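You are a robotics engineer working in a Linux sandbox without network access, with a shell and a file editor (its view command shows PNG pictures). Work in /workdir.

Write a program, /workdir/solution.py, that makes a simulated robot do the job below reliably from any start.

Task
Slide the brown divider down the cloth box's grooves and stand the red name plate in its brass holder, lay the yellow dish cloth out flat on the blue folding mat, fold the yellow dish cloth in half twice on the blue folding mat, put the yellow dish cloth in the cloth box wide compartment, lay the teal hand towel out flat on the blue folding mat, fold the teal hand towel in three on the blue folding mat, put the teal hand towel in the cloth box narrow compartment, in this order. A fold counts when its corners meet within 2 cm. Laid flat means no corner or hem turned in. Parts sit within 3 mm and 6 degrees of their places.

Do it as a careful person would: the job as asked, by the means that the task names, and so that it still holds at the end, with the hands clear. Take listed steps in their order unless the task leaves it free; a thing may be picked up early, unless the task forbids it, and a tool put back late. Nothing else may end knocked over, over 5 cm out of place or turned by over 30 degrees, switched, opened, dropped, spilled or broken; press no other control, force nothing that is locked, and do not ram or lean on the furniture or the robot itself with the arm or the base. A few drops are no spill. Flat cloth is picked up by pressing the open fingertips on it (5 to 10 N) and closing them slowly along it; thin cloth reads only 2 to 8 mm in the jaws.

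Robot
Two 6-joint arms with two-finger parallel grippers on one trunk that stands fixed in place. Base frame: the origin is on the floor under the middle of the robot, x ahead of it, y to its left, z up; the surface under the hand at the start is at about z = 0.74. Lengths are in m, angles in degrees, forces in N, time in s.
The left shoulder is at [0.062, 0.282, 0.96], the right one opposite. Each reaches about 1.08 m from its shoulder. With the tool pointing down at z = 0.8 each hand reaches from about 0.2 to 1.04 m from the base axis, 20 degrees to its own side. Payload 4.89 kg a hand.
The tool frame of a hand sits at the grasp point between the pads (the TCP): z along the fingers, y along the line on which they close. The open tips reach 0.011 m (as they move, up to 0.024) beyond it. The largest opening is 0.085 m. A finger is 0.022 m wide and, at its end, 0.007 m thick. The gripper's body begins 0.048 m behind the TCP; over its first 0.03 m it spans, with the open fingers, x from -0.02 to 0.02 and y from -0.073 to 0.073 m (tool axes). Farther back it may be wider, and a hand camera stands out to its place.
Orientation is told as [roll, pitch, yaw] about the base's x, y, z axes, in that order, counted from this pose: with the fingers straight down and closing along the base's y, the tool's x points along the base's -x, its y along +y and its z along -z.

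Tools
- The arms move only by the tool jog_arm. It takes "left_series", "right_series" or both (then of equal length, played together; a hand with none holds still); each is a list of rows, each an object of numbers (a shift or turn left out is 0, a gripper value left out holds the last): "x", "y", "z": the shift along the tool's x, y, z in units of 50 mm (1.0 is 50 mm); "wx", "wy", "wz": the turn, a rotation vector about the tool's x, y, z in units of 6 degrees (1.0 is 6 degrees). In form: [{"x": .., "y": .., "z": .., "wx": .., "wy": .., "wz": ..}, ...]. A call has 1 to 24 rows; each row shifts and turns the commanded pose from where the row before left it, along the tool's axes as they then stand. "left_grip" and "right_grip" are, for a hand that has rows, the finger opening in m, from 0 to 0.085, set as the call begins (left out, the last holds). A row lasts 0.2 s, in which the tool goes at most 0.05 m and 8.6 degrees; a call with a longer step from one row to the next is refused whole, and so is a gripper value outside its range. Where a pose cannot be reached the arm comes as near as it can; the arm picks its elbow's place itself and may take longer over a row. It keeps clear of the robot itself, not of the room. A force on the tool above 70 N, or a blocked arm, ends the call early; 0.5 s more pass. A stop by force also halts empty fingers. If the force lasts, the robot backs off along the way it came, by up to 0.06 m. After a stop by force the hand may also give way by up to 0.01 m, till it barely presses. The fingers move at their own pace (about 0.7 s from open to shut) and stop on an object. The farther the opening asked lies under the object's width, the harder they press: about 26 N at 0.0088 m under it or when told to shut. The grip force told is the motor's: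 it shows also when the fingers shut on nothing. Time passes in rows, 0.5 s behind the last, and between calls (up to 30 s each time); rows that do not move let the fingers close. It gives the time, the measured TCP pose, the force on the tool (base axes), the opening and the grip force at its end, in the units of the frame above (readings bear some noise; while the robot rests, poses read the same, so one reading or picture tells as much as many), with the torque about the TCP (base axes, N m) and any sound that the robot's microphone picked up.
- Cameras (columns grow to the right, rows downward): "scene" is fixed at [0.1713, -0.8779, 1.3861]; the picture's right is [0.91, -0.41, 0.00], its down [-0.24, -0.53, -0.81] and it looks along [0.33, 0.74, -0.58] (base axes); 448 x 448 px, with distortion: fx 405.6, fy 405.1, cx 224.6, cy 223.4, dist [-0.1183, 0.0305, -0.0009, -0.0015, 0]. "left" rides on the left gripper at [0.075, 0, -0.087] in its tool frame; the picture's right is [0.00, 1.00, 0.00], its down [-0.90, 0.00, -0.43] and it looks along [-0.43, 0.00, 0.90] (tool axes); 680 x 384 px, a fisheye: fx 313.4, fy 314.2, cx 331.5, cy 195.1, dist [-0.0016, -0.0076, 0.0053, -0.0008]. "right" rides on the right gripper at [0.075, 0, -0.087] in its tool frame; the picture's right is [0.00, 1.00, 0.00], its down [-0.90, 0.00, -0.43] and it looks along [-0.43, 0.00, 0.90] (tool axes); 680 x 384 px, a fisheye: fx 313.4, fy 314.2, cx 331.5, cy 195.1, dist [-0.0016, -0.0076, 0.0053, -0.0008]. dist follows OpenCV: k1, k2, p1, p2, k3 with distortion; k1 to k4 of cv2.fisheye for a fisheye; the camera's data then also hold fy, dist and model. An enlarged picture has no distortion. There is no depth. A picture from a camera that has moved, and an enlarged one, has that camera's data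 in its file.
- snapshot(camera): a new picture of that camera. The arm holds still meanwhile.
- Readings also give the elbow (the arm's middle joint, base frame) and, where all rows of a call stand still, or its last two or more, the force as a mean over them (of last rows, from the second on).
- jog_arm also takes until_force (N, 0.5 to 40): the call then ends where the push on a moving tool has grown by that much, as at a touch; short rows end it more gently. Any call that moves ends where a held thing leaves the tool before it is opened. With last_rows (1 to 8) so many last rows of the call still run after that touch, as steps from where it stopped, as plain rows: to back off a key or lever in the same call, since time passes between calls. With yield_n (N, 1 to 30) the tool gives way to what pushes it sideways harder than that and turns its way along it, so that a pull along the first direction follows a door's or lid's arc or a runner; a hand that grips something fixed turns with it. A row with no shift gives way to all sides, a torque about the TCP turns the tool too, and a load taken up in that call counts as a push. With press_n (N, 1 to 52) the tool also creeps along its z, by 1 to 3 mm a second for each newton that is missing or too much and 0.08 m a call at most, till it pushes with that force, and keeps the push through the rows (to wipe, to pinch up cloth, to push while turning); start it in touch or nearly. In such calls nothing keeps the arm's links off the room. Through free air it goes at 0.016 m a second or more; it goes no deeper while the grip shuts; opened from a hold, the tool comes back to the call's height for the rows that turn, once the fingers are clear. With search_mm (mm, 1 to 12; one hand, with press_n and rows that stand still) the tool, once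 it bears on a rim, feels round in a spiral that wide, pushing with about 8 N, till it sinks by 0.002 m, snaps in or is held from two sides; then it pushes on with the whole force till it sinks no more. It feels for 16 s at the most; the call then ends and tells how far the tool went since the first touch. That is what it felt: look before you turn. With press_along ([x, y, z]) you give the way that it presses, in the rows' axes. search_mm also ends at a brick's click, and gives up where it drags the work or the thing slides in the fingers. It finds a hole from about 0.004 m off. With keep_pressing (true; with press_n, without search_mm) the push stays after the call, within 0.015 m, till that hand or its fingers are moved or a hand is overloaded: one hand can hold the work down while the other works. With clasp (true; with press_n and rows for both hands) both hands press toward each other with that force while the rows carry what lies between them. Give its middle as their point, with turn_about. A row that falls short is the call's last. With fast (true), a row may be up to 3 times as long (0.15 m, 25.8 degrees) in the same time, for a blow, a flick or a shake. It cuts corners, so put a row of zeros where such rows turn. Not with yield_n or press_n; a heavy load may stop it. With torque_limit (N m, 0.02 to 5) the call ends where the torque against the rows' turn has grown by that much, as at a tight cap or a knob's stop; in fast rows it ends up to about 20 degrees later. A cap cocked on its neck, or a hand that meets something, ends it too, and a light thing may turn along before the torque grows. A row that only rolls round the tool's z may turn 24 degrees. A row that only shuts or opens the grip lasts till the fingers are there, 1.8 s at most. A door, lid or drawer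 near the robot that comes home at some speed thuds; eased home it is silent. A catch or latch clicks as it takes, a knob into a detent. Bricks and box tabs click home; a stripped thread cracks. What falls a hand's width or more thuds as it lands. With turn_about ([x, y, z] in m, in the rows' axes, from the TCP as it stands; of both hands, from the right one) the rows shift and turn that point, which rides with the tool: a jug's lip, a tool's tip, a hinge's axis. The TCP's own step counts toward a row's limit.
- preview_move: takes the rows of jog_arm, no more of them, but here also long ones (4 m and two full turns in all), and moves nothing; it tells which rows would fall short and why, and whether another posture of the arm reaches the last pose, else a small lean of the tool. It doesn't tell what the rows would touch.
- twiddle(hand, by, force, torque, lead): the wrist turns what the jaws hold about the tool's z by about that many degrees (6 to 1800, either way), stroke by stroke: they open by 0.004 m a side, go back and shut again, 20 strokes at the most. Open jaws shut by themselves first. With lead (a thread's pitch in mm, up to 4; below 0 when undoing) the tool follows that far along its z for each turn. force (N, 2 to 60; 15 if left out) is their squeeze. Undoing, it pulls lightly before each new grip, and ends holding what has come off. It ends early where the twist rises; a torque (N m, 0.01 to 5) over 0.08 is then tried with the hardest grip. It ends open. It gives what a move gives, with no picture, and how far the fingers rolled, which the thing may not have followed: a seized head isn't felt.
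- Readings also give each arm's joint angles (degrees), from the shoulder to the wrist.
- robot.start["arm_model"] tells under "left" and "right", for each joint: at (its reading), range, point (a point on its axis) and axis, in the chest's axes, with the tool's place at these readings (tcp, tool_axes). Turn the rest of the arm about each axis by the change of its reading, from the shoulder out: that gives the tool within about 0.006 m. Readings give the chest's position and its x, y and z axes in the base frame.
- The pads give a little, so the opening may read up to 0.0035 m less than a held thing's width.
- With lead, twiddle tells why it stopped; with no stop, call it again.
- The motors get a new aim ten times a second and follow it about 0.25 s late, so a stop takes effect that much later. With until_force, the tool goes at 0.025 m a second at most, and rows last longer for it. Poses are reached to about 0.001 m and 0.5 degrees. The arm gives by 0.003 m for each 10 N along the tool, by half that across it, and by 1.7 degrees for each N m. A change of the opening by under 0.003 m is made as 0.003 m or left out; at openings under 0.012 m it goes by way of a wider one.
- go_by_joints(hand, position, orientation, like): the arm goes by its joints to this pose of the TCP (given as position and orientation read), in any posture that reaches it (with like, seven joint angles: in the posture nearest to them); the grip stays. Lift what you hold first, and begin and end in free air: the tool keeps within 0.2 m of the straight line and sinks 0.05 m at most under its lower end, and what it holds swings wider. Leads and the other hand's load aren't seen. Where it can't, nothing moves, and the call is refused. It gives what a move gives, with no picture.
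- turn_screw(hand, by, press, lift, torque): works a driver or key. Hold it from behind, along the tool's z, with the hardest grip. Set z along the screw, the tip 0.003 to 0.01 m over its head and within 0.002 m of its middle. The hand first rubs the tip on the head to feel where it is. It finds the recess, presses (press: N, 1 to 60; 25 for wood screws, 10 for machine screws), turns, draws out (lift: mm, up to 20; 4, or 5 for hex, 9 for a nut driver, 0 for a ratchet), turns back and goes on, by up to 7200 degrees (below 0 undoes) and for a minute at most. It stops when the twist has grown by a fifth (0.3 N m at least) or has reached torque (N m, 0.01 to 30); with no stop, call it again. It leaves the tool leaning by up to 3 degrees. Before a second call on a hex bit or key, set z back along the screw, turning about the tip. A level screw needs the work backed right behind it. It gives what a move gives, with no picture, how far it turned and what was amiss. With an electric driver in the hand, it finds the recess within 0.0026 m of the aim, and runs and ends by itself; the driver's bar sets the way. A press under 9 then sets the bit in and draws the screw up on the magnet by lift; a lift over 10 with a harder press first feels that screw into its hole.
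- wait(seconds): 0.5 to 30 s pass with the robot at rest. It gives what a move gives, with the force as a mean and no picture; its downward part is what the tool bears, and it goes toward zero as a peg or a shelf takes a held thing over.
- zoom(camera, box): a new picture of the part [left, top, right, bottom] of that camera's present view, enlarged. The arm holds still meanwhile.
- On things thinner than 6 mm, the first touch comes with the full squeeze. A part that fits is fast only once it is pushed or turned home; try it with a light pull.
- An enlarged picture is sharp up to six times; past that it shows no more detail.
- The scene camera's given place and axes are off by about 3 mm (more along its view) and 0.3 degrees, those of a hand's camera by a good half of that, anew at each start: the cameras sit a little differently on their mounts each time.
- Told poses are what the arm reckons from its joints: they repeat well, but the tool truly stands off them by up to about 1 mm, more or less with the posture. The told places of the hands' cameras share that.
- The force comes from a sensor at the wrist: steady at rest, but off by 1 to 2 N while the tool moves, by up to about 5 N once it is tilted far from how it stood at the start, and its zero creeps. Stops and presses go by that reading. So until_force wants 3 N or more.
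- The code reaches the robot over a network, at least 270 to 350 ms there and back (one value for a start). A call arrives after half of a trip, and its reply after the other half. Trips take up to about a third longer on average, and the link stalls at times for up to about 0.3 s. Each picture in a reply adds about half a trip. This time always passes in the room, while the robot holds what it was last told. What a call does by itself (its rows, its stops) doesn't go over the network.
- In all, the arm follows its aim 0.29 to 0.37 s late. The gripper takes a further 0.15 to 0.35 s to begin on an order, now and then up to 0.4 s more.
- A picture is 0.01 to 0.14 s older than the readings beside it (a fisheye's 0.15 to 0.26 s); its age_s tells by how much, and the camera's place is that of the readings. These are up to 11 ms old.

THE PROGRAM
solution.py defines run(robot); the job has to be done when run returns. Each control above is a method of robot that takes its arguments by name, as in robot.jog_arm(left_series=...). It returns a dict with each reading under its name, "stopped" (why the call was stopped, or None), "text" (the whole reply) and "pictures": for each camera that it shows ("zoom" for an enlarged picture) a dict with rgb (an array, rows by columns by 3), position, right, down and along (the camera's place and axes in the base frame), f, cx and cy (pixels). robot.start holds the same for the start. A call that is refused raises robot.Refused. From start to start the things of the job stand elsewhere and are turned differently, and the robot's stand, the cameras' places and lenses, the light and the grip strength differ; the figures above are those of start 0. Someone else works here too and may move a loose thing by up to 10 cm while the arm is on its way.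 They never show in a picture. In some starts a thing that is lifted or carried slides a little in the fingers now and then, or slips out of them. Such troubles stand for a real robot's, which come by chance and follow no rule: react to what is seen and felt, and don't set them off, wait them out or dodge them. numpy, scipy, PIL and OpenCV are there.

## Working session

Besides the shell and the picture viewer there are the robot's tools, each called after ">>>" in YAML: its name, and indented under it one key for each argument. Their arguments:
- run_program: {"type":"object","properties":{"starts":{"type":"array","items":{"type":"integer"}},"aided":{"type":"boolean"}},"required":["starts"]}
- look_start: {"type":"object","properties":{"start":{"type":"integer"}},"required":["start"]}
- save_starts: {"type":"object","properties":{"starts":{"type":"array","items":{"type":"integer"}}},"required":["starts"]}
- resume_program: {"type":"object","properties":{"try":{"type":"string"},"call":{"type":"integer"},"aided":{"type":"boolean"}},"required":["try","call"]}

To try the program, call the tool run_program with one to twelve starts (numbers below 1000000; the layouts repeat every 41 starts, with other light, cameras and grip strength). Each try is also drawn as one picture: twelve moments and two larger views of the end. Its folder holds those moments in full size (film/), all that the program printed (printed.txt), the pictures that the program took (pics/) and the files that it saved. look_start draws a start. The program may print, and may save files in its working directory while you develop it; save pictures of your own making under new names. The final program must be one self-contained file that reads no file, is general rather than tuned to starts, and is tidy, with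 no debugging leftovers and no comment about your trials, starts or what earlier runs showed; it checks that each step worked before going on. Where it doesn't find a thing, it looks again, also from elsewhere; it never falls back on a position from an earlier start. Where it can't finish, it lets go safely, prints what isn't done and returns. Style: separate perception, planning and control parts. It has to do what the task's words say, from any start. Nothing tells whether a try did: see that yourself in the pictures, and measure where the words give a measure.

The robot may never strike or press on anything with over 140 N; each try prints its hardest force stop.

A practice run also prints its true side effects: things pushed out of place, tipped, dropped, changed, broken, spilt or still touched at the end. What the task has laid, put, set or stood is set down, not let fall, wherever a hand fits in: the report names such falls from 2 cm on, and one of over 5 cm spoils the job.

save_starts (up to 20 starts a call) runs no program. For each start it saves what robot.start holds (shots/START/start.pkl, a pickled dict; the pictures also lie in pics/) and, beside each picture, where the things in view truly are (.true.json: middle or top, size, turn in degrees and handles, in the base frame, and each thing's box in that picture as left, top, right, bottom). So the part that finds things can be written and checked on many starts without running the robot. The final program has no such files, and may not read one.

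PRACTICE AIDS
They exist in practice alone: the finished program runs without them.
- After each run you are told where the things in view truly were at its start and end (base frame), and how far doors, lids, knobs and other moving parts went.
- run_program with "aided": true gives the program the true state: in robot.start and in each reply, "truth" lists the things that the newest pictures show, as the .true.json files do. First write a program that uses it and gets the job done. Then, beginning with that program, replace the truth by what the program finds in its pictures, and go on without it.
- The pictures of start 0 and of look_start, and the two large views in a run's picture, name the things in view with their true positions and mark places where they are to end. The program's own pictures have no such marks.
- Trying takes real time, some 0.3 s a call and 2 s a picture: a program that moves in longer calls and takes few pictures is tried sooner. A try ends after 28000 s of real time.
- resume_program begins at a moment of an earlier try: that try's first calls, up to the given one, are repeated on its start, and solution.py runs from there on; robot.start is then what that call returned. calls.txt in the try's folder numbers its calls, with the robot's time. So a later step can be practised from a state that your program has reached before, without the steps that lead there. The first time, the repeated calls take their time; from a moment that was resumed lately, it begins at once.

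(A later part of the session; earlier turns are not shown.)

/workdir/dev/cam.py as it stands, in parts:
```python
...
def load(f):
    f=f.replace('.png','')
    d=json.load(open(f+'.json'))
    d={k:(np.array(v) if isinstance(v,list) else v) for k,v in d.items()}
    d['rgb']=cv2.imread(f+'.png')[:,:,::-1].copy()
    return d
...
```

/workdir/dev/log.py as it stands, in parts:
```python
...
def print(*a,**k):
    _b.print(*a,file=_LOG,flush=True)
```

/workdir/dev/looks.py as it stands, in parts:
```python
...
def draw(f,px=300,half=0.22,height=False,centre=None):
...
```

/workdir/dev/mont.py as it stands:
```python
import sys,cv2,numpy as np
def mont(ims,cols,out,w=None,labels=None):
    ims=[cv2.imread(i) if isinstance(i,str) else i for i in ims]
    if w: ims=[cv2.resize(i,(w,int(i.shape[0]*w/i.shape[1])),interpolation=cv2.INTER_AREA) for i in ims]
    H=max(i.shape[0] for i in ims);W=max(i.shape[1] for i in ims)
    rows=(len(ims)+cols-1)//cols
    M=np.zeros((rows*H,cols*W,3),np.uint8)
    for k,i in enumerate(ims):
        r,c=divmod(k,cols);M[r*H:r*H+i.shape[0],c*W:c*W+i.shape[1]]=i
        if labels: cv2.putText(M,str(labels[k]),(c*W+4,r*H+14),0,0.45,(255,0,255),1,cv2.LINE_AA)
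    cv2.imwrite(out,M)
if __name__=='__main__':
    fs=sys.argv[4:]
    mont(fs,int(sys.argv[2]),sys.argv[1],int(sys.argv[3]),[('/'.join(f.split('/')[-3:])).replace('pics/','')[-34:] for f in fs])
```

```bash
cd /workdir && cat > dev/jl.py <<'E'
import sys,re
# compact view of a log: python3 dev/jl.py log.txt first last
a,b=int(sys.argv[2]),int(sys.argv[3]);n=0
for l in open(sys.argv[1]):
    m=re.match(r'\s+#(\d+) jog (\d+) rows real \S+ clock (\S+) (\{.*?\}) (.*)',l)
    if m:
        n=int(m[1])
        if a<=n<=b:
            o=eval(m[4]);hs=re.findall(r"\('[lr]'.*?\], [-0-9.e]+, [-0-9.e]+\)",m[5]);s=''
            for h in hs:
                h=eval(h);s+=' | %s %s y%d F%s o%.1f g%d'%(h[0],' '.join('%.0f'%(v*1000) for v in h[1][:2])+' %.1f'%(h[1][2]*1000),h[2],','.join('%.0f'%v for v in h[4]),h[5]*1000,h[6])
            print('#%d r%s t%s'%(n,m[2],m[3]),' '.join('%s=%s'%(k.replace('_grip','')[:5],round(v,4) if isinstance(v,float) else v) for k,v in o.items()),s,m[5][m[5].rfind(hs[-1])+len(hs[-1]):][:90].strip())
    elif a<=n<=b: print(l.rstrip()[:220])
E
python3 dev/jl.py runs/020_start0/log.txt 28 33; python3 dev/jl.py runs/020_start0/log.txt 41 46;python3 dev/jl.py runs/020_start0/log.txt 68 71; python3 dev/jl.py runs/020_start0/log.txt 81 84; grep -h until_force runs/020_*/log.txt | wc -l; for d in runs/020_*; do python3 dev/jl.py $d/log.txt 0 999 | grep -B1 until | grep -v '^--' | cut -c1-150; done | head -50
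```

```text
#28 r5 t53.0 press=6.0  | l 401 90 742.6 y-85 F-0,1,7 o31.8 g0 | r 418 -129 742.6 y-85 F-1,-0,4 o31.8 g0 
#29 r3 t54.6 left=0.0 right=0.0 press=6.0  | l 416 90 744.1 y-85 F1,-2,5 o1.5 g26 | r 433 -128 743.8 y-85 F-3,1,18 o1.9 g26 
#30 r10 t57.6   | l 444 86 969.7 y-87 F-0,0,-0 o0.0 g20 | r 455 -130 970.9 y-86 F2,3,-3 o1.9 g25 stopped in row 8 (left hand): the held thing left the tool; the commanded pose is now the
#31 r15 t61.6   | l 318 271 999.5 y0 F1,-0,-0 o0.0 g20 | r 458 -90 758.0 y-86 F1,-0,4 o1.9 g25 
#32 r1 t63.5 right=0.035  | r 458 -90 757.2 y-86 F-0,0,1 o34.8 g0 
ACT spread 2 False
#33 r14 t67.3   | l 318 274 999.7 y0 F0,-0,-0 o0.0 g20 | r 570 -30 1158.1 y0 F0,-0,0 o34.8 g0 
#41 r5 t79.8 press=6.0  | l 606 75 746.8 y-99 F-2,0,5 o32.6 g1 | r 432 -51 744.6 y87 F-0,-0,3 o31.8 g0 
#42 r3 t81.4 left=0.0 right=0.0 press=6.0  | l 593 78 746.2 y-100 F9,-3,1 o4.1 g26 | r 450 -53 745.2 y88 F-2,-0,3 o3.0 g25 
#43 r10 t83.8   | l 574 80 896.3 y-98 F-0,0,-0 o0.0 g18 | r 455 -67 896.0 y88 F3,2,-3 o3.0 g25 stopped in row 5 (left hand): the held thing left the tool; the commanded pose is now the
#44 r17 t88.3   | l 318 272 999.6 y0 F-1,-0,-0 o0.0 g18 | r 458 -68 757.5 y88 F0,0,1 o3.0 g25 
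#45 r1 t89.9 right=0.035  | r 457 -68 757.1 y88 F0,-0,1 o34.8 g0 
ACT spread 2 False
#46 r14 t93.8   | l 318 272 999.6 y0 F0,0,0 o0.0 g18 | r 572 -29 1157.8 y0 F0,-0,0 o34.8 g0 
#68 r4 t135.4 right=0.0 left=0.0 press=6.0  | l 602 57 743.9 y-86 F4,0,4 o1.5 g26 | r 455 -55 743.4 y-51 F-7,-5,25 o1.5 g25 
#69 r22 t138.0   | l 584 62 898.6 y-86 F-0,-0,-0 o0.0 g19 | r 460 -68 898.2 y-28 F3,4,-4 o1.9 g26 stopped in row 6 (left hand): the held thing left the tool; the commanded pose is now the
#70 r15 t142.1   | l 317 271 999.6 y0 F-0,-0,-0 o0.0 g19 | r 460 -69 757.7 y-28 F0,0,1 o1.5 g25 
#71 r1 t143.8 right=0.035  | r 460 -69 757.6 y-28 F0,0,1 o34.8 g0 
ACT spread 2 False
#81 r3 t160.5 right=0.0 left=0.0 press=6.0  | l 587 80 747.0 y-84 F20,4,8 o11.1 g25 | r 494 -99 749.8 y89 F2,0,3 o3.3 g25 
#82 r10 t162.4   | l 562 77 869.5 y-83 F-0,0,-0 o0.0 g20 | r 490 -102 873.8 y89 F0,0,-0 o3.0 g25 stopped in row 4 (left hand): the held thing left the tool; the commanded pose is now the
#83 r15 t166.4   | l 318 272 999.6 y0 F0,-0,-0 o0.0 g20 | r 490 -89 757.7 y89 F0,0,2 o3.0 g25 
#84 r1 t168.0 right=0.035  | r 490 -89 756.6 y89 F0,-0,1 o34.8 g0 
ACT spread 2 False
26
#14 r15 t24.3   | l 489 44 1000.4 y-90 F0,0,-0 o3.0 g10 | r 488 -98 1000.7 y90 F0,-1,0 o1.9 g25 
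#15 r19 t27.2 until=3.0  | l 489 82 1000.8 y-90 F-0,-1,-0 o3.0 g10 | r 489 -135 1000.9 y90 F-0,1,1 o1.9 g25 TOUCH row 10 (right hand):
#69 r18 t132.2   | l 487 -32 1001.7 y-90 F0,-0,1 o2.6 g43 | r 489 -135 999.4 y90 F0,-0,-0 o1.6 g42 
#70 r23 t134.7 until=3.0  | l 487 -4 1001.6 y-90 F0,-3,1 o2.6 g42 | r 489 -163 999.5 y90 F-1,3,0 o1.6 g42 TOUCH row 8 (right hand): t
#85 r15 t165.9   | l 488 18 999.7 y89 F1,-0,1 o1.9 g42 | r 489 -184 999.6 y89 F-1,0,0 o1.6 g42 
#86 r13 t167.4 until=3.0  | l 487 23 1000.3 y89 F0,-2,1 o1.9 g42 | r 489 -189 1000.0 y89 F-1,2,0 o1.6 g43 TOUCH row 3 (right hand): t
#42 r18 t83.5   | l 590 56 999.9 y89 F-1,-0,-0 o1.9 g32 | r 590 -118 999.0 y89 F-0,0,-0 o1.2 g31 
#43 r16 t87.7 until=3.0  | l 590 134 999.2 y90 F-1,-2,-0 o1.9 g31 | r 590 -194 998.3 y89 F0,2,0 o1.2 g31 
#58 r15 t122.8   | l 589 54 999.3 y-89 F-1,-0,-1 o2.9 g7 | r 590 -118 998.1 y89 F0,0,-1 o1.9 g32 
#59 r16 t124.5 until=3.0  | l 589 63 998.6 y-89 F-1,0,-0 o2.9 g7 | r 590 -126 998.3 y90 F-0,0,-0 o1.9 g32 TOUCH row 4 (left hand): th
#14 r16 t26.1   | l 539 75 1044.3 y-90 F-0,1,-1 o2.2 g45 | r 541 -40 1043.9 y90 F-0,0,0 o1.5 g44 
#15 r24 t30.3 until=3.0  | l 537 144 1043.5 y-89 F-1,-2,-0 o2.2 g45 | r 543 -109 1043.2 y90 F-1,3,1 o1.5 g45 TOUCH row 16 (right hand):
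#30 r13 t63.1   | l 539 144 1042.8 y90 F-0,0,-1 o2.2 g45 | r 538 -110 1045.6 y89 F-0,0,0 o1.9 g45 
#31 r15 t64.5 until=3.0  | l 539 146 1043.2 y90 F-1,-2,-0 o2.2 g44 | r 538 -112 1045.4 y89 F-2,2,0 o1.9 g44 TOUCH row 3 (left hand): th
#14 r16 t24.8   | l 637 -72 1045.1 y-89 F-0,1,0 o2.1 g32 | r 636 -193 1043.0 y89 F0,0,-0 o2.1 g33 
#15 r24 t26.9 until=3.0  | l 637 -54 1045.6 y-89 F0,-1,-0 o2.1 g33 | r 636 -212 1042.9 y89 F-0,1,0 o2.1 g32 TOUCH row 6 (left hand): th
#30 r18 t58.5   | l 637 -7 1043.9 y-89 F-0,-0,0 o2.1 g32 | r 639 -260 1045.3 y-89 F-0,0,0 o2.3 g33 
#31 r15 t60.1 until=3.0  | l 637 -2 1044.4 y-89 F0,-2,0 o2.1 g32 | r 638 -265 1044.7 y-89 F-0,2,0 o2.3 g32 TOUCH row 3 (right hand): t
#14 r16 t23.4   | l 635 -20 1043.2 y-90 F0,0,-0 o2.3 g33 | r 638 -135 1046.9 y90 F0,1,-0 o2.3 g34 
#15 r24 t27.2 until=3.0  | l 634 40 1043.8 y-89 F-0,-1,0 o2.3 g33 | r 639 -195 1046.6 y90 F0,2,-0 o2.3 g33 TOUCH row 14 (left hand): t
#30 r15 t61.5   | l 638 48 1043.1 y-90 F-0,-0,-0 o2.9 g33 | r 637 -204 1044.6 y-89 F0,1,0 o2.3 g34 
#31 r16 t63.0 until=3.0  | l 638 52 1042.6 y-90 F0,-2,-0 o2.9 g33 | r 637 -208 1044.4 y-89 F0,2,-0 o2.3 g34 TOUCH row 3 (left hand): th
#57 r11 t113.2   | l 638 49 1043.7 y89 F0,-0,0 o3.6 g33 | r 636 -205 1044.2 y90 F0,0,-0 o10.1 g33 
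#58 r15 t114.7 until=3.0  | l 637 54 1043.4 y89 F-0,-2,0 o3.6 g33 | r 636 -209 1044.4 y90 F1,2,-0 o10.1 g33 TOUCH row 3 (left hand): th
#84 r11 t166.6   | l 639 52 1043.8 y89 F0,-1,0 o3.2 g34 | r 636 -206 1043.0 y89 F-0,0,-1 o2.3 g33 
#85 r15 t168.1 until=3.0  | l 638 55 1044.6 y89 F-0,-1,0 o3.2 g33 | r 636 -210 1042.9 y89 F-0,2,0 o2.3 g33 TOUCH row 3 (left hand): th
#100 r11 t198.7   | l 639 49 1043.4 y89 F-0,0,0 o1.6 g33 | r 638 -204 1043.8 y90 F0,0,-0 o1.6 g33 
#101 r15 t200.2 until=3.0  | l 638 54 1043.9 y89 F-0,-2,-0 o1.6 g34 | r 638 -208 1043.7 y90 F0,2,-0 o1.6 g33 TOUCH row 3 (right hand): t
#28 r15 t54.2   | l 592 -74 1000.0 y-90 F0,0,-0 o2.5 g43 | r 592 -188 1001.0 y89 F1,0,0 o1.7 g44 
#29 r22 t56.5 until=3.0  | l 592 -52 999.9 y-90 F-0,-1,0 o2.5 g44 | r 592 -210 1000.4 y89 F-0,1,-0 o1.7 g44 TOUCH row 7 (left hand): th
#14 r16 t23.0   | l 537 -27 1045.5 y-89 F-1,1,-0 o2.3 g38 | r 536 -138 1047.0 y89 F-0,-0,1 o2.3 g38 
#15 r24 t26.7 until=3.0  | l 538 31 1045.2 y-89 F-0,-2,0 o2.3 g38 | r 536 -195 1046.8 y89 F-1,1,-0 o2.3 g39 TOUCH row 14 (left hand): t
#31 r18 t62.5   | l 538 6 1045.9 y-89 F-0,-1,0 o2.6 g7 | r 538 -170 1044.8 y90 F1,-0,0 o2.3 g39 
#32 r23 t64.2 until=3.0  | l 538 15 1045.6 y-89 F-0,-1,0 o2.6 g6 | r 539 -180 1044.6 y90 F1,1,0 o2.3 g38 TOUCH row 4 (right hand): t
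#47 r11 t95.2   | l 538 37 1043.0 y90 F-0,-0,0 o2.0 g38 | r 539 -200 1042.9 y90 F-0,0,-0 o2.0 g38 
#48 r17 t96.8 until=3.0  | l 538 44 1043.4 y90 F-0,-1,0 o2.0 g39 | r 538 -206 1042.9 y90 F-0,2,-0 o2.0 g38 TOUCH row 4 (right hand): t
#63 r11 t127.9   | l 538 39 1045.2 y-89 F-0,-0,1 o1.7 g38 | r 537 -202 1044.4 y89 F0,-0,0 o2.3 g38 
#64 r17 t129.6 until=3.0  | l 538 49 1045.1 y-90 F-0,-3,0 o1.7 g38 | r 537 -213 1044.1 y89 F-0,2,0 o2.3 g38 TOUCH row 5 (left hand): th
#40 r16 t74.7   | l 540 28 1046.5 y-90 F-1,0,0 o1.3 g27 | r 540 -83 1045.0 y90 F0,0,-0 o3.5 g26 
#41 r24 t78.4 until=3.0  | l 539 84 1045.3 y-90 F-1,-2,0 o1.3 g27 | r 541 -138 1045.7 y90 F-0,2,-0 o3.5 g26 TOUCH row 14 (left hand): t
#89 r11 t172.2   | l 542 50 1043.3 y-90 F-1,-0,0 o4.0 g26 | r 541 -103 1046.4 y90 F-0,0,-0 o1.9 g27 
#90 r24 t174.4 until=3.0  | l 542 68 1043.6 y-90 F-1,-1,1 o4.0 g27 | r 541 -121 1046.8 y90 F0,0,1 o2.4 g26 TOUCH row 6 (left hand): th
#14 r14 t23.1   | l 643 75 1045.7 y-90 F-0,0,-1 o2.4 g29 | r 640 -41 1044.3 y90 F-1,-0,-0 o1.7 g29 
#15 r24 t29.0 until=3.0  | l 646 195 1044.8 y-90 F-0,-1,0 o2.4 g30 | r 636 -160 1043.8 y89 F0,0,0 o1.7 g30 
#16 r5 t31.1 until=3.0  | l 646 214 1044.9 y-90 F-0,-2,-1 o2.4 g30 | r 636 -181 1044.2 y90 F0,2,0 o1.7 g29 TOUCH row 5 (left hand): th
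#53 r13 t104.5   | l 641 122 1043.9 y89 F0,-2,-0 o1.7 g30 | r 640 -86 1043.2 y89 F-0,-0,0 o1.9 g29 
#54 r20 t106.2 until=3.0  | l 641 127 1043.5 y89 F-0,-2,-0 o1.7 g30 | r 640 -92 1044.4 y89 F0,2,0 o1.9 g29 TOUCH row 4 (left hand): th
#69 r11 t136.4   | l 641 135 1043.3 y89 F-0,-1,-0 o1.9 g29 | r 641 -100 1045.8 y90 F-0,-0,-0 o2.4 g29 
#70 r17 t137.9 until=3.0  | l 641 140 1043.6 y89 F-0,-2,-0 o1.9 g29 | r 642 -107 1045.0 y90 F-0,1,0 o2.4 g30 TOUCH row 4 (right hand): t
#15 r18 t27.8   | l 491 89 999.7 y-90 F0,0,0 o2.3 g34 | r 490 -50 999.0 y90 F0,0,-0 o1.6 g33 
```

```bash
cd /workdir && python3 dev/jl.py runs/020_start0/log.txt 12 21; for s in 2 32 14 17 3 6 13 4; do echo == $s;  python3 dev/jl.py runs/020_start$s/log.txt 0 999 | grep -E "left the|ACT.*False|=0.0 .*press" | cut -c1-170 | grep -B2 False | grep -v '^--' | grep -v ACT; done; python3 dev/looks.py 4 330 'runs/020_start0/look_0[0-3].pkl'
```

```text
#12 r5 t18.0 press=6.0  | l 620 286 742.0 y-89 F-0,1,4 o31.8 g0 | r 739 179 740.6 y109 F0,0,4 o32.6 g0 
#13 r3 t20.3 left=0.0 right=0.0 press=6.0  | l 635 287 742.8 y-89 F-2,-0,8 o3.0 g10 | r 724 175 741.8 y109 F1,1,5 o1.9 g26 
#14 r15 t24.3   | l 489 44 1000.4 y-90 F0,0,-0 o3.0 g10 | r 488 -98 1000.7 y90 F0,-1,0 o1.9 g25 
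#15 r19 t27.2 until=3.0  | l 489 82 1000.8 y-90 F-0,-1,-0 o3.0 g10 | r 489 -135 1000.9 y90 F-0,1,1 o1.9 g25 TOUCH row 10 (right hand):
#16 r4 t29.1   | l 338 79 975.3 y-90 F-0,-0,-0 o3.0 g10 | r 338 -135 975.0 y90 F0,-0,0 o1.9 g26 
#17 r11 t32.3   | l 604 78 745.2 y-90 F-4,-1,4 o3.0 g11 | r 604 -135 747.6 y90 F-5,1,8 o1.9 g25 
#18 r1 t34.9 left=0.023 right=0.0219  | l 604 78 745.6 y-90 F-0,0,-0 o22.9 g0 | r 604 -135 748.1 y90 F0,-0,1 o21.8 g0 
#19 r3 t36.5   | l 643 80 748.4 y-90 F-0,0,0 o22.9 g0 | r 643 -136 747.2 y90 F-0,-0,0 o21.8 g0 
ACT spread 2 True
#20 r16 t40.8   | l 317 271 999.8 y0 F-0,0,-0 o22.9 g0 | r 569 -27 1158.6 y0 F0,0,0 o21.8 g0 
== 2
#29 r3 t57.5 right=0.0 left=0.0 press=6.0  | l 511 12 745.2 y-101 F0,-1,7 o2.9 g34 | r 755 -48 742.8 y-18 F0,4,6 o2.3 g34 
#45 r3 t90.1 left=0.0 right=0.0 press=6.0  | l 606 90 743.6 y74 F-2,1,5 o0.0 g27 | r 552 -163 742.7 y80 F-1,0,5 o0.0 g28 stopped in row 3 (right hand): the held thing lef
#56 r3 t110.0 right=0.0 left=0.0 press=6.0  | l 784 54 744.3 y71 F3,-2,4 o3.6 g33 | r 774 -201 743.1 y84 F4,-1,5 o10.1 g33 
#72 r3 t142.2 left=0.0 right=0.0 press=6.0  | l 595 76 743.2 y79 F-10,4,25 o0.0 g27 | r 568 -179 742.9 y83 F-8,-3,14 o1.6 g32 
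#99 r3 t195.4 left=0.0 right=0.0 press=6.0  | l 612 77 743.5 y77 F-3,0,5 o1.6 g33 | r 576 -176 743.1 y84 F-6,1,16 o1.6 g33 
#115 r3 t229.5 right=0.0 left=0.0 press=6.0  | l 797 37 743.4 y86 F3,-1,5 o1.6 g33 | r 781 -228 743.6 y86 F5,2,6 o2.3 g33 
== 32
#62 r3 t124.7 right=0.0 left=0.0 press=6.0  | l 666 19 743.7 y-76 F4,1,5 o2.0 g38 | r 673 -222 743.2 y87 F4,2,5 o2.3 g39 
#78 r3 t156.3 right=0.0 left=0.0 press=6.0  | l 690 52 746.1 y86 F2,-7,12 o1.7 g38 | r 678 -207 743.7 y87 F2,0,1 o2.3 g38 
== 14
== 17
== 3
#13 r3 t21.1 right=0.0 left=0.0 press=6.0  | l 723 160 741.1 y-72 F-0,-0,6 o2.8 g7 | r 819 63 741.7 y114 F2,1,5 o0.0 g33 
#43 r3 t88.3 left=0.0 right=0.0 press=6.0  | l 536 -52 743.4 y-86 F-5,0,8 o2.5 g43 | r 560 -261 743.7 y93 F-2,1,0 o1.7 g43 
#56 r3 t113.0 right=0.0 left=0.0 press=6.0  | l 723 -25 743.4 y-84 F5,1,7 o1.7 g43 | r 738 -180 743.5 y95 F4,0,6 o0.0 g35 
== 6
#30 r3 t57.5 left=0.0 right=0.0 press=6.0  | l 438 130 743.3 y89 F0,-1,1 o2.3 g34 | r 440 -89 742.9 y89 F6,3,-0 o1.6 g34 
#43 r3 t80.3 right=0.0 left=0.0 press=6.0  | l 627 144 743.2 y-84 F4,1,6 o0.0 g28 | r 645 -67 743.3 y-84 F4,1,6 o6.4 g35 
== 13
#13 r3 t21.2 left=0.0 right=0.0 press=6.0  | l 824 286 742.2 y-19 F-1,-2,6 o0.0 g25 | r 655 238 744.5 y49 F0,2,9 o1.9 g32 
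#27 r3 t51.4 right=0.0 left=0.0 press=6.0  | l 662 242 741.3 y-43 F-1,-2,6 o0.8 g31 | r 794 175 743.1 y169 F-0,-2,5 o1.2 g32 
== 4
#13 r3 t20.3 right=0.0 left=0.0 press=6.0  | l 541 311 741.6 y-119 F-0,0,1 o0.0 g19 | r 514 193 745.3 y116 F-1,-1,4 o1.3 g27 
#26 r3 t45.0 right=0.0 left=0.0 press=6.0  | l 545 311 742.1 y-111 F-2,0,3 o0.0 g21 | r 562 198 742.4 y19 F0,0,5 o6.1 g7 
#39 r3 t70.5 right=0.0 left=0.0 press=6.0  | l 561 311 741.9 y-108 F-3,0,7 o1.6 g26 | r 570 201 742.3 y8 F0,-2,4 o3.5 g26 
#55 r4 t107.5 right=0.0 left=0.0 press=6.0  | l 430 68 750.0 y-45 F1,1,3 o1.9 g26 | r 675 -17 743.3 y-19 F-0,2,4 o0.0 g22 
#66 r4 t127.2 right=0.0 left=0.0 press=6.0  | l 433 57 747.6 y5 F1,1,4 o1.9 g26 | r 671 -12 743.5 y-18 F0,2,3 o0.0 g21 
#77 r3 t146.3 right=0.0 left=0.0 press=6.0  | l 428 55 744.1 y-14 F0,4,4 o8.0 g26 | r 665 -23 743.4 y-20 F0,1,2 o0.0 g22 
```

View /tmp/m.png

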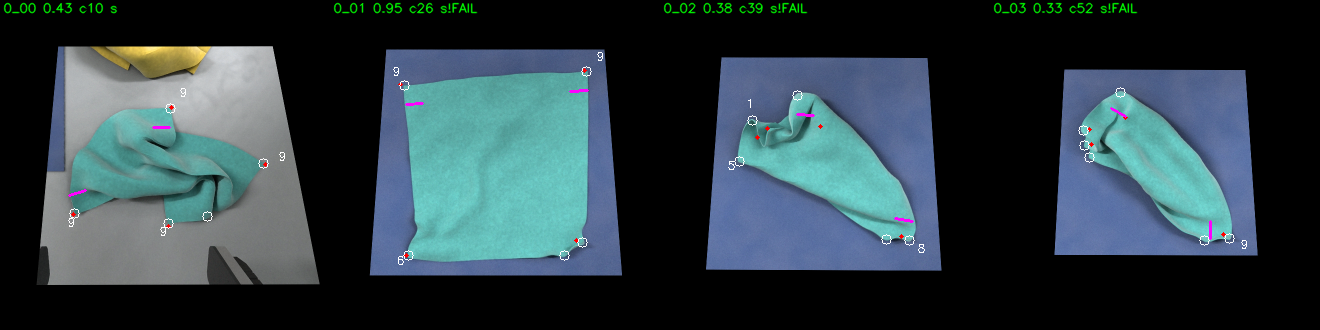

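```bash
cd /workdir && for a in "2 56 62" "2 99 104" "2 115 118" "32 62 67" "32 78 81" "3 43 46" "6 30 33"; do set -- $a; echo == $1; python3 dev/jl.py runs/020_start$1/log.txt $2 $3 | cut -c1-200; done; python3 dev/looks.py 6 260 'runs/020_start2' runs/020_start32
```

```text
== 2
#56 r3 t110.0 right=0.0 left=0.0 press=6.0  | l 784 54 744.3 y71 F3,-2,4 o3.6 g33 | r 774 -201 743.1 y84 F4,-1,5 o10.1 g33 
#57 r11 t113.2   | l 638 49 1043.7 y89 F0,-0,0 o3.6 g33 | r 636 -205 1044.2 y90 F0,0,-0 o10.1 g33 
#58 r15 t114.7 until=3.0  | l 637 54 1043.4 y89 F-0,-2,0 o3.6 g33 | r 636 -209 1044.4 y90 F1,2,-0 o10.1 g33 TOUCH row 3 (left hand): th
#59 r4 t116.5   | l 487 52 1027.1 y89 F0,-0,-0 o3.6 g33 | r 487 -208 1026.2 y90 F0,0,0 o10.1 g33 
#60 r13 t120.0   | l 781 54 746.8 y89 F-1,-1,1 o3.6 g33 | r 782 -208 746.1 y90 F0,2,1 o10.1 g33 
#61 r1 t122.0 left=0.0236 right=0.0301  | l 781 54 746.4 y89 F-0,-0,-0 o23.6 g0 | r 782 -208 745.9 y90 F0,0,0 o30.1 g0 
#62 r3 t123.7   | l 816 52 749.8 y89 F-0,0,-0 o23.6 g0 | r 816 -208 750.1 y90 F-0,0,-0 o30.4 g0 
ACT spread 2 True
== 2
#99 r3 t195.4 left=0.0 right=0.0 press=6.0  | l 612 77 743.5 y77 F-3,0,5 o1.6 g33 | r 576 -176 743.1 y84 F-6,1,16 o1.6 g33 
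#100 r11 t198.7   | l 639 49 1043.4 y89 F-0,0,0 o1.6 g33 | r 638 -204 1043.8 y90 F0,0,-0 o1.6 g33 
#101 r15 t200.2 until=3.0  | l 638 54 1043.9 y89 F-0,-2,-0 o1.6 g34 | r 638 -208 1043.7 y90 F0,2,-0 o1.6 g33 TOUCH row 3 (right hand): t
#102 r6 t203.2   | l 846 52 1027.4 y90 F0,-1,-0 o1.6 g34 | r 847 -208 1027.3 y90 F-0,1,-0 o1.6 g34 
#103 r13 t207.7   | l 553 52 745.6 y89 F0,-1,0 o1.6 g33 | r 552 -207 746.7 y90 F-0,1,0 o1.6 g33 
#104 r1 t209.3 left=0.0216 right=0.0216  | l 553 52 745.5 y89 F0,0,0 o21.6 g0 | r 552 -208 746.7 y90 F0,0,0 o21.6 g0 
== 2
#115 r3 t229.5 right=0.0 left=0.0 press=6.0  | l 797 37 743.4 y86 F3,-1,5 o1.6 g33 | r 781 -228 743.6 y86 F5,2,6 o2.3 g33 
#116 r14 t233.4   | l 577 42 749.7 y86 F-0,-0,0 o1.6 g33 | r 554 -215 748.9 y87 F1,0,1 o2.3 g33 
#117 r1 t235.0 right=0.0223 left=0.0216  | l 577 42 750.5 y86 F0,-0,2 o21.6 g0 | r 554 -215 749.9 y86 F2,0,2 o22.0 g0 
#118 r3 t236.6   | l 544 44 754.7 y86 F0,0,-0 o21.6 g0 | r 523 -211 754.8 y86 F1,0,0 o22.3 g0 
ACT handle 2 True
== 32
#62 r3 t124.7 right=0.0 left=0.0 press=6.0  | l 666 19 743.7 y-76 F4,1,5 o2.0 g38 | r 673 -222 743.2 y87 F4,2,5 o2.3 g39 
#63 r11 t127.9   | l 538 39 1045.2 y-89 F-0,-0,1 o1.7 g38 | r 537 -202 1044.4 y89 F0,-0,0 o2.3 g38 
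#64 r17 t129.6 until=3.0  | l 538 49 1045.1 y-90 F-0,-3,0 o1.7 g38 | r 537 -213 1044.1 y89 F-0,2,0 o2.3 g38 TOUCH row 5 (left hand): th
#65 r4 t131.4   | l 387 47 1026.4 y-90 F0,-1,0 o1.7 g39 | r 388 -212 1027.1 y89 F0,1,1 o2.3 g38 
#66 r13 t135.0   | l 683 47 746.6 y-90 F-1,-0,2 o1.7 g39 | r 683 -210 747.1 y89 F1,0,0 o2.3 g39 
#67 r1 t136.5 left=0.0217 right=0.0223  | l 683 47 746.2 y-90 F-0,-0,0 o22.1 g0 | r 683 -210 747.0 y89 F1,-1,0 o22.4 g0 
== 32
#78 r3 t156.3 right=0.0 left=0.0 press=6.0  | l 690 52 746.1 y86 F2,-7,12 o1.7 g38 | r 678 -207 743.7 y87 F2,0,1 o2.3 g38 
#79 r14 t160.1   | l 448 58 749.0 y87 F-1,1,2 o1.7 g38 | r 454 -208 751.7 y87 F0,-0,1 o2.3 g38 
#80 r1 t161.8 right=0.0223 left=0.0217  | l 448 58 748.9 y87 F-1,1,2 o22.1 g0 | r 454 -208 751.5 y87 F0,-1,2 o22.4 g0 
#81 r3 t163.3   | l 416 56 754.9 y87 F-2,1,0 o21.5 g0 | r 422 -207 754.6 y87 F-0,-1,-0 o22.4 g0 
ACT handle 2 True
== 3
#43 r3 t88.3 left=0.0 right=0.0 press=6.0  | l 536 -52 743.4 y-86 F-5,0,8 o2.5 g43 | r 560 -261 743.7 y93 F-2,1,0 o1.7 g43 
#44 r8 t90.9   | l 644 -37 748.9 y-86 F-2,1,1 o2.5 g43 | r 659 -225 748.6 y93 F1,0,1 o1.7 g43 
#45 r1 t92.8 left=0.0225 right=0.0217  | l 643 -37 749.7 y-86 F-2,0,3 o22.4 g0 | r 658 -225 749.0 y93 F0,0,3 o22.1 g0 
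#46 r3 t94.5   | l 676 -33 754.4 y-86 F-1,1,1 o22.4 g0 | r 691 -216 755.0 y93 F0,0,0 o21.6 g0 
ACT handle 2 True
== 6
#30 r3 t57.5 left=0.0 right=0.0 press=6.0  | l 438 130 743.3 y89 F0,-1,1 o2.3 g34 | r 440 -89 742.9 y89 F6,3,-0 o1.6 g34 
#31 r8 t60.0   | l 543 144 748.6 y89 F0,1,-0 o2.3 g34 | r 556 -77 747.8 y90 F-0,-1,2 o1.6 g34 
#32 r1 t61.6 left=0.0223 right=0.0216  | l 543 144 749.4 y89 F-0,2,1 o22.4 g0 | r 556 -77 748.7 y90 F-2,-1,2 o21.6 g0 
#33 r3 t63.2   | l 577 146 754.9 y89 F0,2,-0 o22.4 g0 | r 590 -74 755.1 y89 F0,-1,0 o21.6 g0 
ACT handle 2 True
```

View /tmp/m.png

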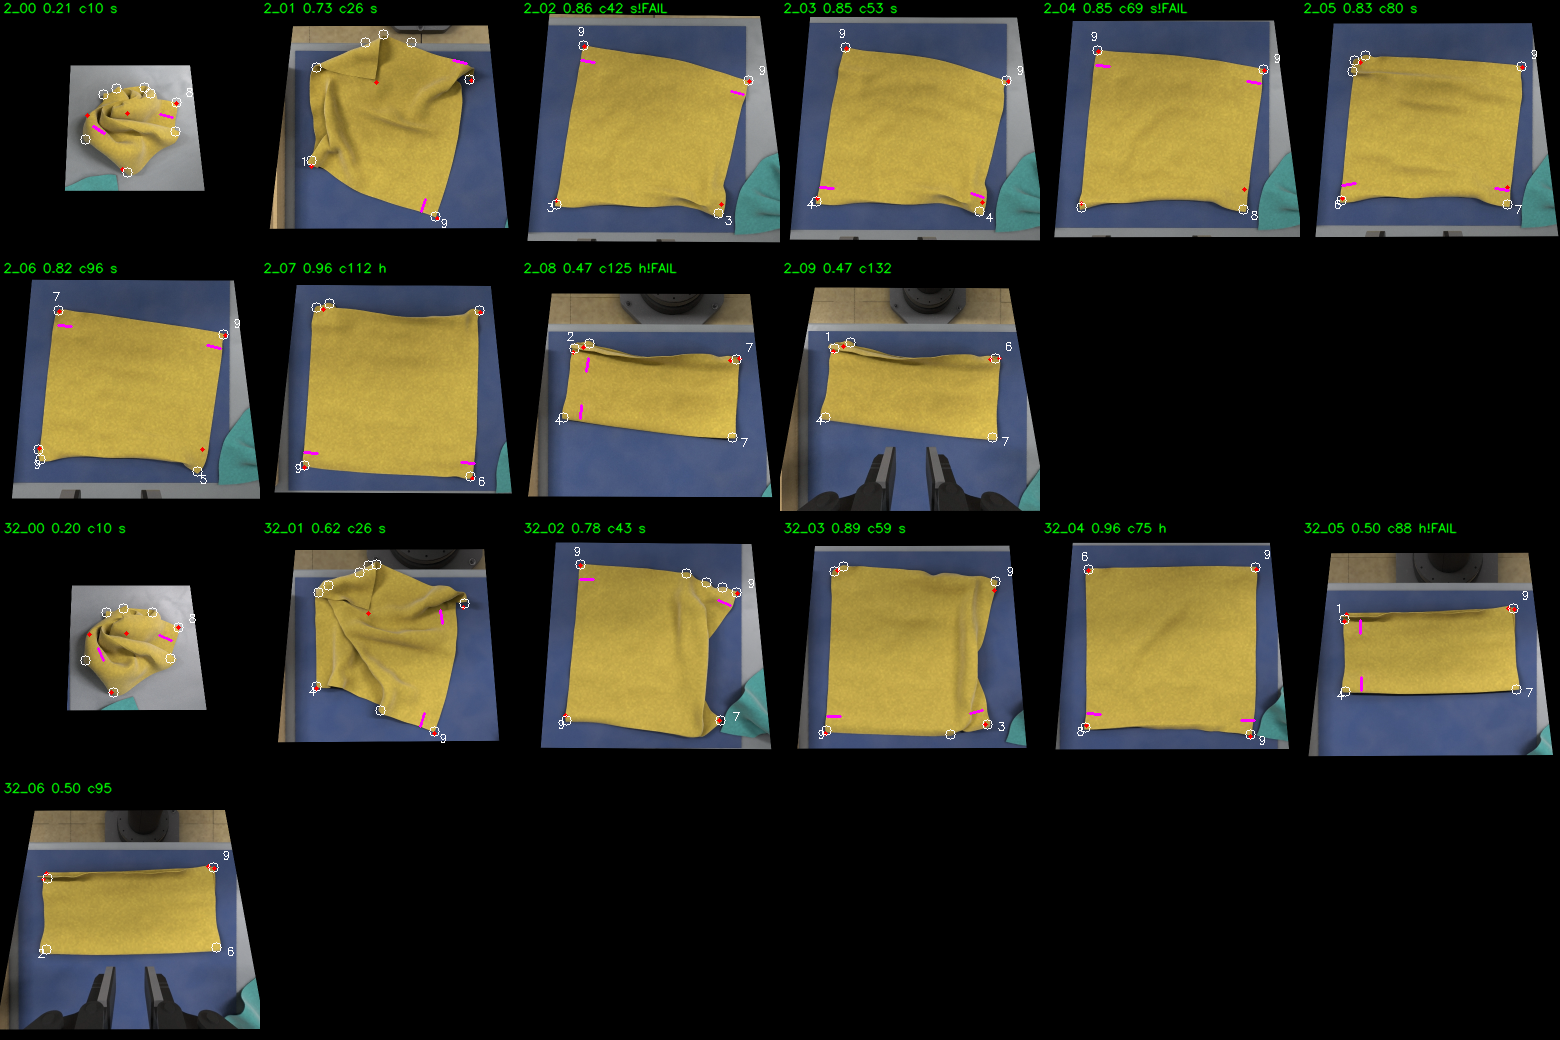

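```bash
cd /workdir && grep -h LOOK runs/020_start{2,32,6,17,14,5}/log.txt | awk '$7>0.8' | cut -c1-230; python3 - <<'E'
import json
print(json.dumps(json.load(open('shots/0/pics/000_left.true.json')))[:2500])
E
```

```text
LOOK 2 y call 42 area 0.864 len [275. 276. 226. 286.] cd [ 3.  0. -5.  8.] sd [1. 3. 1. 6.] ([[0.789, -0.216, 0.743], [0.529, -0.169, 0.743], [0.588, 0.11, 0.743], [0.796, 0.062, 0.745]], 0.86, 0.764)
LOOK 3 y call 53 area 0.848 len [270. 277. 223. 288.] cd [ 7. -0. -4. 11.] sd [2. 2. 6. 7.] ([[0.789, -0.216, 0.743], [0.536, -0.168, 0.743], [0.592, 0.106, 0.743], [0.796, 0.062, 0.745]], 0.85, 0.764)
LOOK 4 y call 69 area 0.853 len [260. 282. 224. 287.] cd [ 4. -0.  0.  7.] sd [0. 2. 2. 4.] ([[0.801, -0.215, 0.743], [0.544, -0.186, 0.743], [0.576, 0.096, 0.743], [0.778, 0.061, 0.743]], 0.85, 0.763)
LOOK 5 y call 80 area 0.820 len [241. 286. 222. 288.] cd [9. 1. 1. 7.] sd [2. 2. 5. 3.] ([[0.796, -0.218, 0.743], [0.566, -0.187, 0.743], [0.575, 0.087, 0.743], [0.778, 0.061, 0.743]], 0.83, 0.762)
LOOK 6 y call 96 area 0.824 len [248. 283. 215. 290.] cd [ 8. -1.  1.  3.] sd [2. 2. 2. 1.] ([[0.785, -0.218, 0.745], [0.553, -0.185, 0.743], [0.593, 0.096, 0.743], [0.787, 0.057, 0.743]], 0.82, 0.766)
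LOOK 7 y call 112 area 0.948 len [273. 291. 266. 281.] cd [5. 5. 7. 3.] sd [0. 3. 3. 5.] ([[0.803, -0.239, 0.743], [0.536, -0.207, 0.743], [0.54, 0.058, 0.746], [0.821, 0.044, 0.75]], 0.96, 0.756)
LOOK 3 y call 59 area 0.878 len [287. 259. 263. 266.] cd [13.  2. 13. -1.] sd [ 0.  9. 17.  6.] ([[0.701, -0.236, 0.743], [0.425, -0.216, 0.743], [0.459, 0.05, 0.743], [0.685, 0.035, 0.771]], 0.89, 0.771)
LOOK 4 y call 75 area 0.962 len [262. 286. 283. 288.] cd [ 4. -1.  6.  4.] sd [1. 2. 2. 2.] ([[0.697, -0.22, 0.743], [0.435, -0.216, 0.743], [0.432, 0.068, 0.743], [0.715, 0.058, 0.751]], 0.96, 0.757)
LOOK 1 t call 27 area 1.090 len [252. 246. 231. 244.] cd [ 4.  3.  1. -1.] sd [1. 2. 0. 6.] ([[0.646, 0.162, 0.743], [0.663, -0.084, 0.743], [0.417, -0.103, 0.747], [0.428, 0.14, 0.743]], 0.98, 0.757)
LOOK 2 y call 42 area 0.954 len [274. 283. 270. 286.] cd [ 3.  4. -0.  1.] sd [1. 2. 1. 1.] ([[0.784, 0.005, 0.743], [0.523, 0.002, 0.743], [0.529, -0.286, 0.749], [0.803, -0.261, 0.762]], 0.97, 0.762)
LOOK 1 y call 26 area 0.814 len [269. 271. 200. 294.] cd [10.  3. 21.  4.] sd [ 6. 15.  4.  1.] ([[0.435, -0.024, 0.743], [0.7, -0.103, 0.744], [0.633, 0.117, 0.743], [0.547, 0.239, 0.741]], 0.82, 0.764)
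LOOK 2 y call 42 area 0.950 len [273. 287. 276. 277.] cd [0. 6. 4. 5.] sd [2. 2. 2. 7.] ([[0.44, -0.109, 0.743], [0.702, -0.115, 0.753], [0.708, 0.162, 0.749], [0.448, 0.154, 0.743]], 0.96, 0.763)
LOOK 4 y call 65 area 0.943 len [288. 274. 276. 277.] cd [ 3. 18.  6. 13.] sd [2. 3. 8. 2.] ([[0.781, 0.136, 0.743], [0.787, -0.101, 0.743], [0.526, -0.135, 0.743], [0.546, 0.135, 0.761]], 0.94, 0.761)
LOOK 5 y call 81 area 0.958 len [260. 286. 287. 286.] cd [ 1. 12.  4. 11.] sd [1. 2. 1. 7.] ([[0.8, 0.173, 0.743], [0.812, -0.103, 0.743], [0.557, -0.118, 0.743], [0.526, 0.153, 0.764]], 0.96, 0.764)
LOOK 6 y call 92 area 0.935 len [261. 281. 279. 288.] cd [ 3. 15.  6.  9.] sd [7. 7. 2. 7.] ([[0.794, 0.172, 0.743], [0.801, -0.106, 0.743], [0.557, -0.119, 0.743], [0.526, 0.153, 0.764]], 0.94, 0.764)
{"time_s": 0.0, "things": [{"name": "brown divider", "centre": [0.751, -0.1, 0.768], "size": [0.282, 0.006, 0.045], "yaw": -98.0, "tilt": 0, "foot_top_z": [0.746, 0.791], "box": [32, 223, 167, 277]}, {"name": "red name plate", "centre": [0.81, -0.108, 0.781], "size": [0.06, 0.006, 0.07], "yaw": -98.0, "tilt": 0, "foot_top_z": [0.746, 0.816], "box": [70, 263, 121, 303]}, {"name": "yellow dish cloth", "centre": [0.49, 0.266, 0.76], "corners": [[0.421, 0.26, 0.764], [0.522, 0.184, 0.746], [0.564, 0.331, 0.743], [0.505, 0.369, 0.741]], "top_z": 0.797, "own_corners": [[0.451, 0.293, 0.741], [0.48, 0.198, 0.747], [0.558, 0.242, 0.741], [0.505, 0.369, 0.741]], "lies_open": 0.23, "box": [222, -19, 403, 119]}, {"name": "blue folding mat", "top": [0.52, -0.03, 0.742], "size": [0.37, 0.35], "yaw": -90.0}, {"name": "cloth box wide compartment", "top": [0.587, -0.38, 0.746], "size": [0.28, 0.179], "yaw": -90.0}, {"name": "teal hand towel", "centre": [0.691, 0.291, 0.754], "corners": [[0.627, 0.211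, 0.741], [0.752, 0.17, 0.747], [0.734, 0.39, 0.741], [0.685, 0.426, 0.741]], "top_z": 0.788, "own_corners": [[0.685, 0.426, 0.741], [0.767, 0.296, 0.741], [0.752, 0.17, 0.747], [0.609, 0.3, 0.741]], "lies_open": 0.43, "box": [233, 149, 432, 257]}, {"name": "cloth box narrow compartment", "top": [0.433, -0.38, 0.746], "size": [0.28, 0.113], "yaw": -90.0}, {"name": "cloth box", "centre": [0.535, -0.38, 0.758], "size": [0.296, 0.327, 0.036], "yaw": -90.0, "tilt": 0, "foot_top_z": [0.74, 0.776], "box": [-22, -9, 79, 217]}, {"name": "slotted rest", "centre": [0.781, -0.104, 0.749], "size": [0.12, 0.09, 0.018], "yaw": -98.0, "tilt": 0, "foot_top_z": [0.74, 0.758], "box": [68, 224, 135, 285]}]}
```

```bash
cd /workdir && cat > /tmp/a.py <<'E'
import sys;sys.path.insert(0,'dev')
from looks import *
ims=[]
L=[('17',2,(0.80,-0.26)),('5',5,(0.53,0.15)),('0',1,(0.61,0.085)),('14',2,(0.70,-0.115)),('11',6,(0.393,0.067)),('11',6,(0.606,0.024))]
for h in (False,0.03):
  for s,k,c in L: ims.append(draw(f'runs/020_start{s}/look_{k:02d}.pkl',250,0.05,h,np.array(c)))
mont(ims,6,'/tmp/m.png')
E
python3 /tmp/a.py
```

```text
(no output)
```

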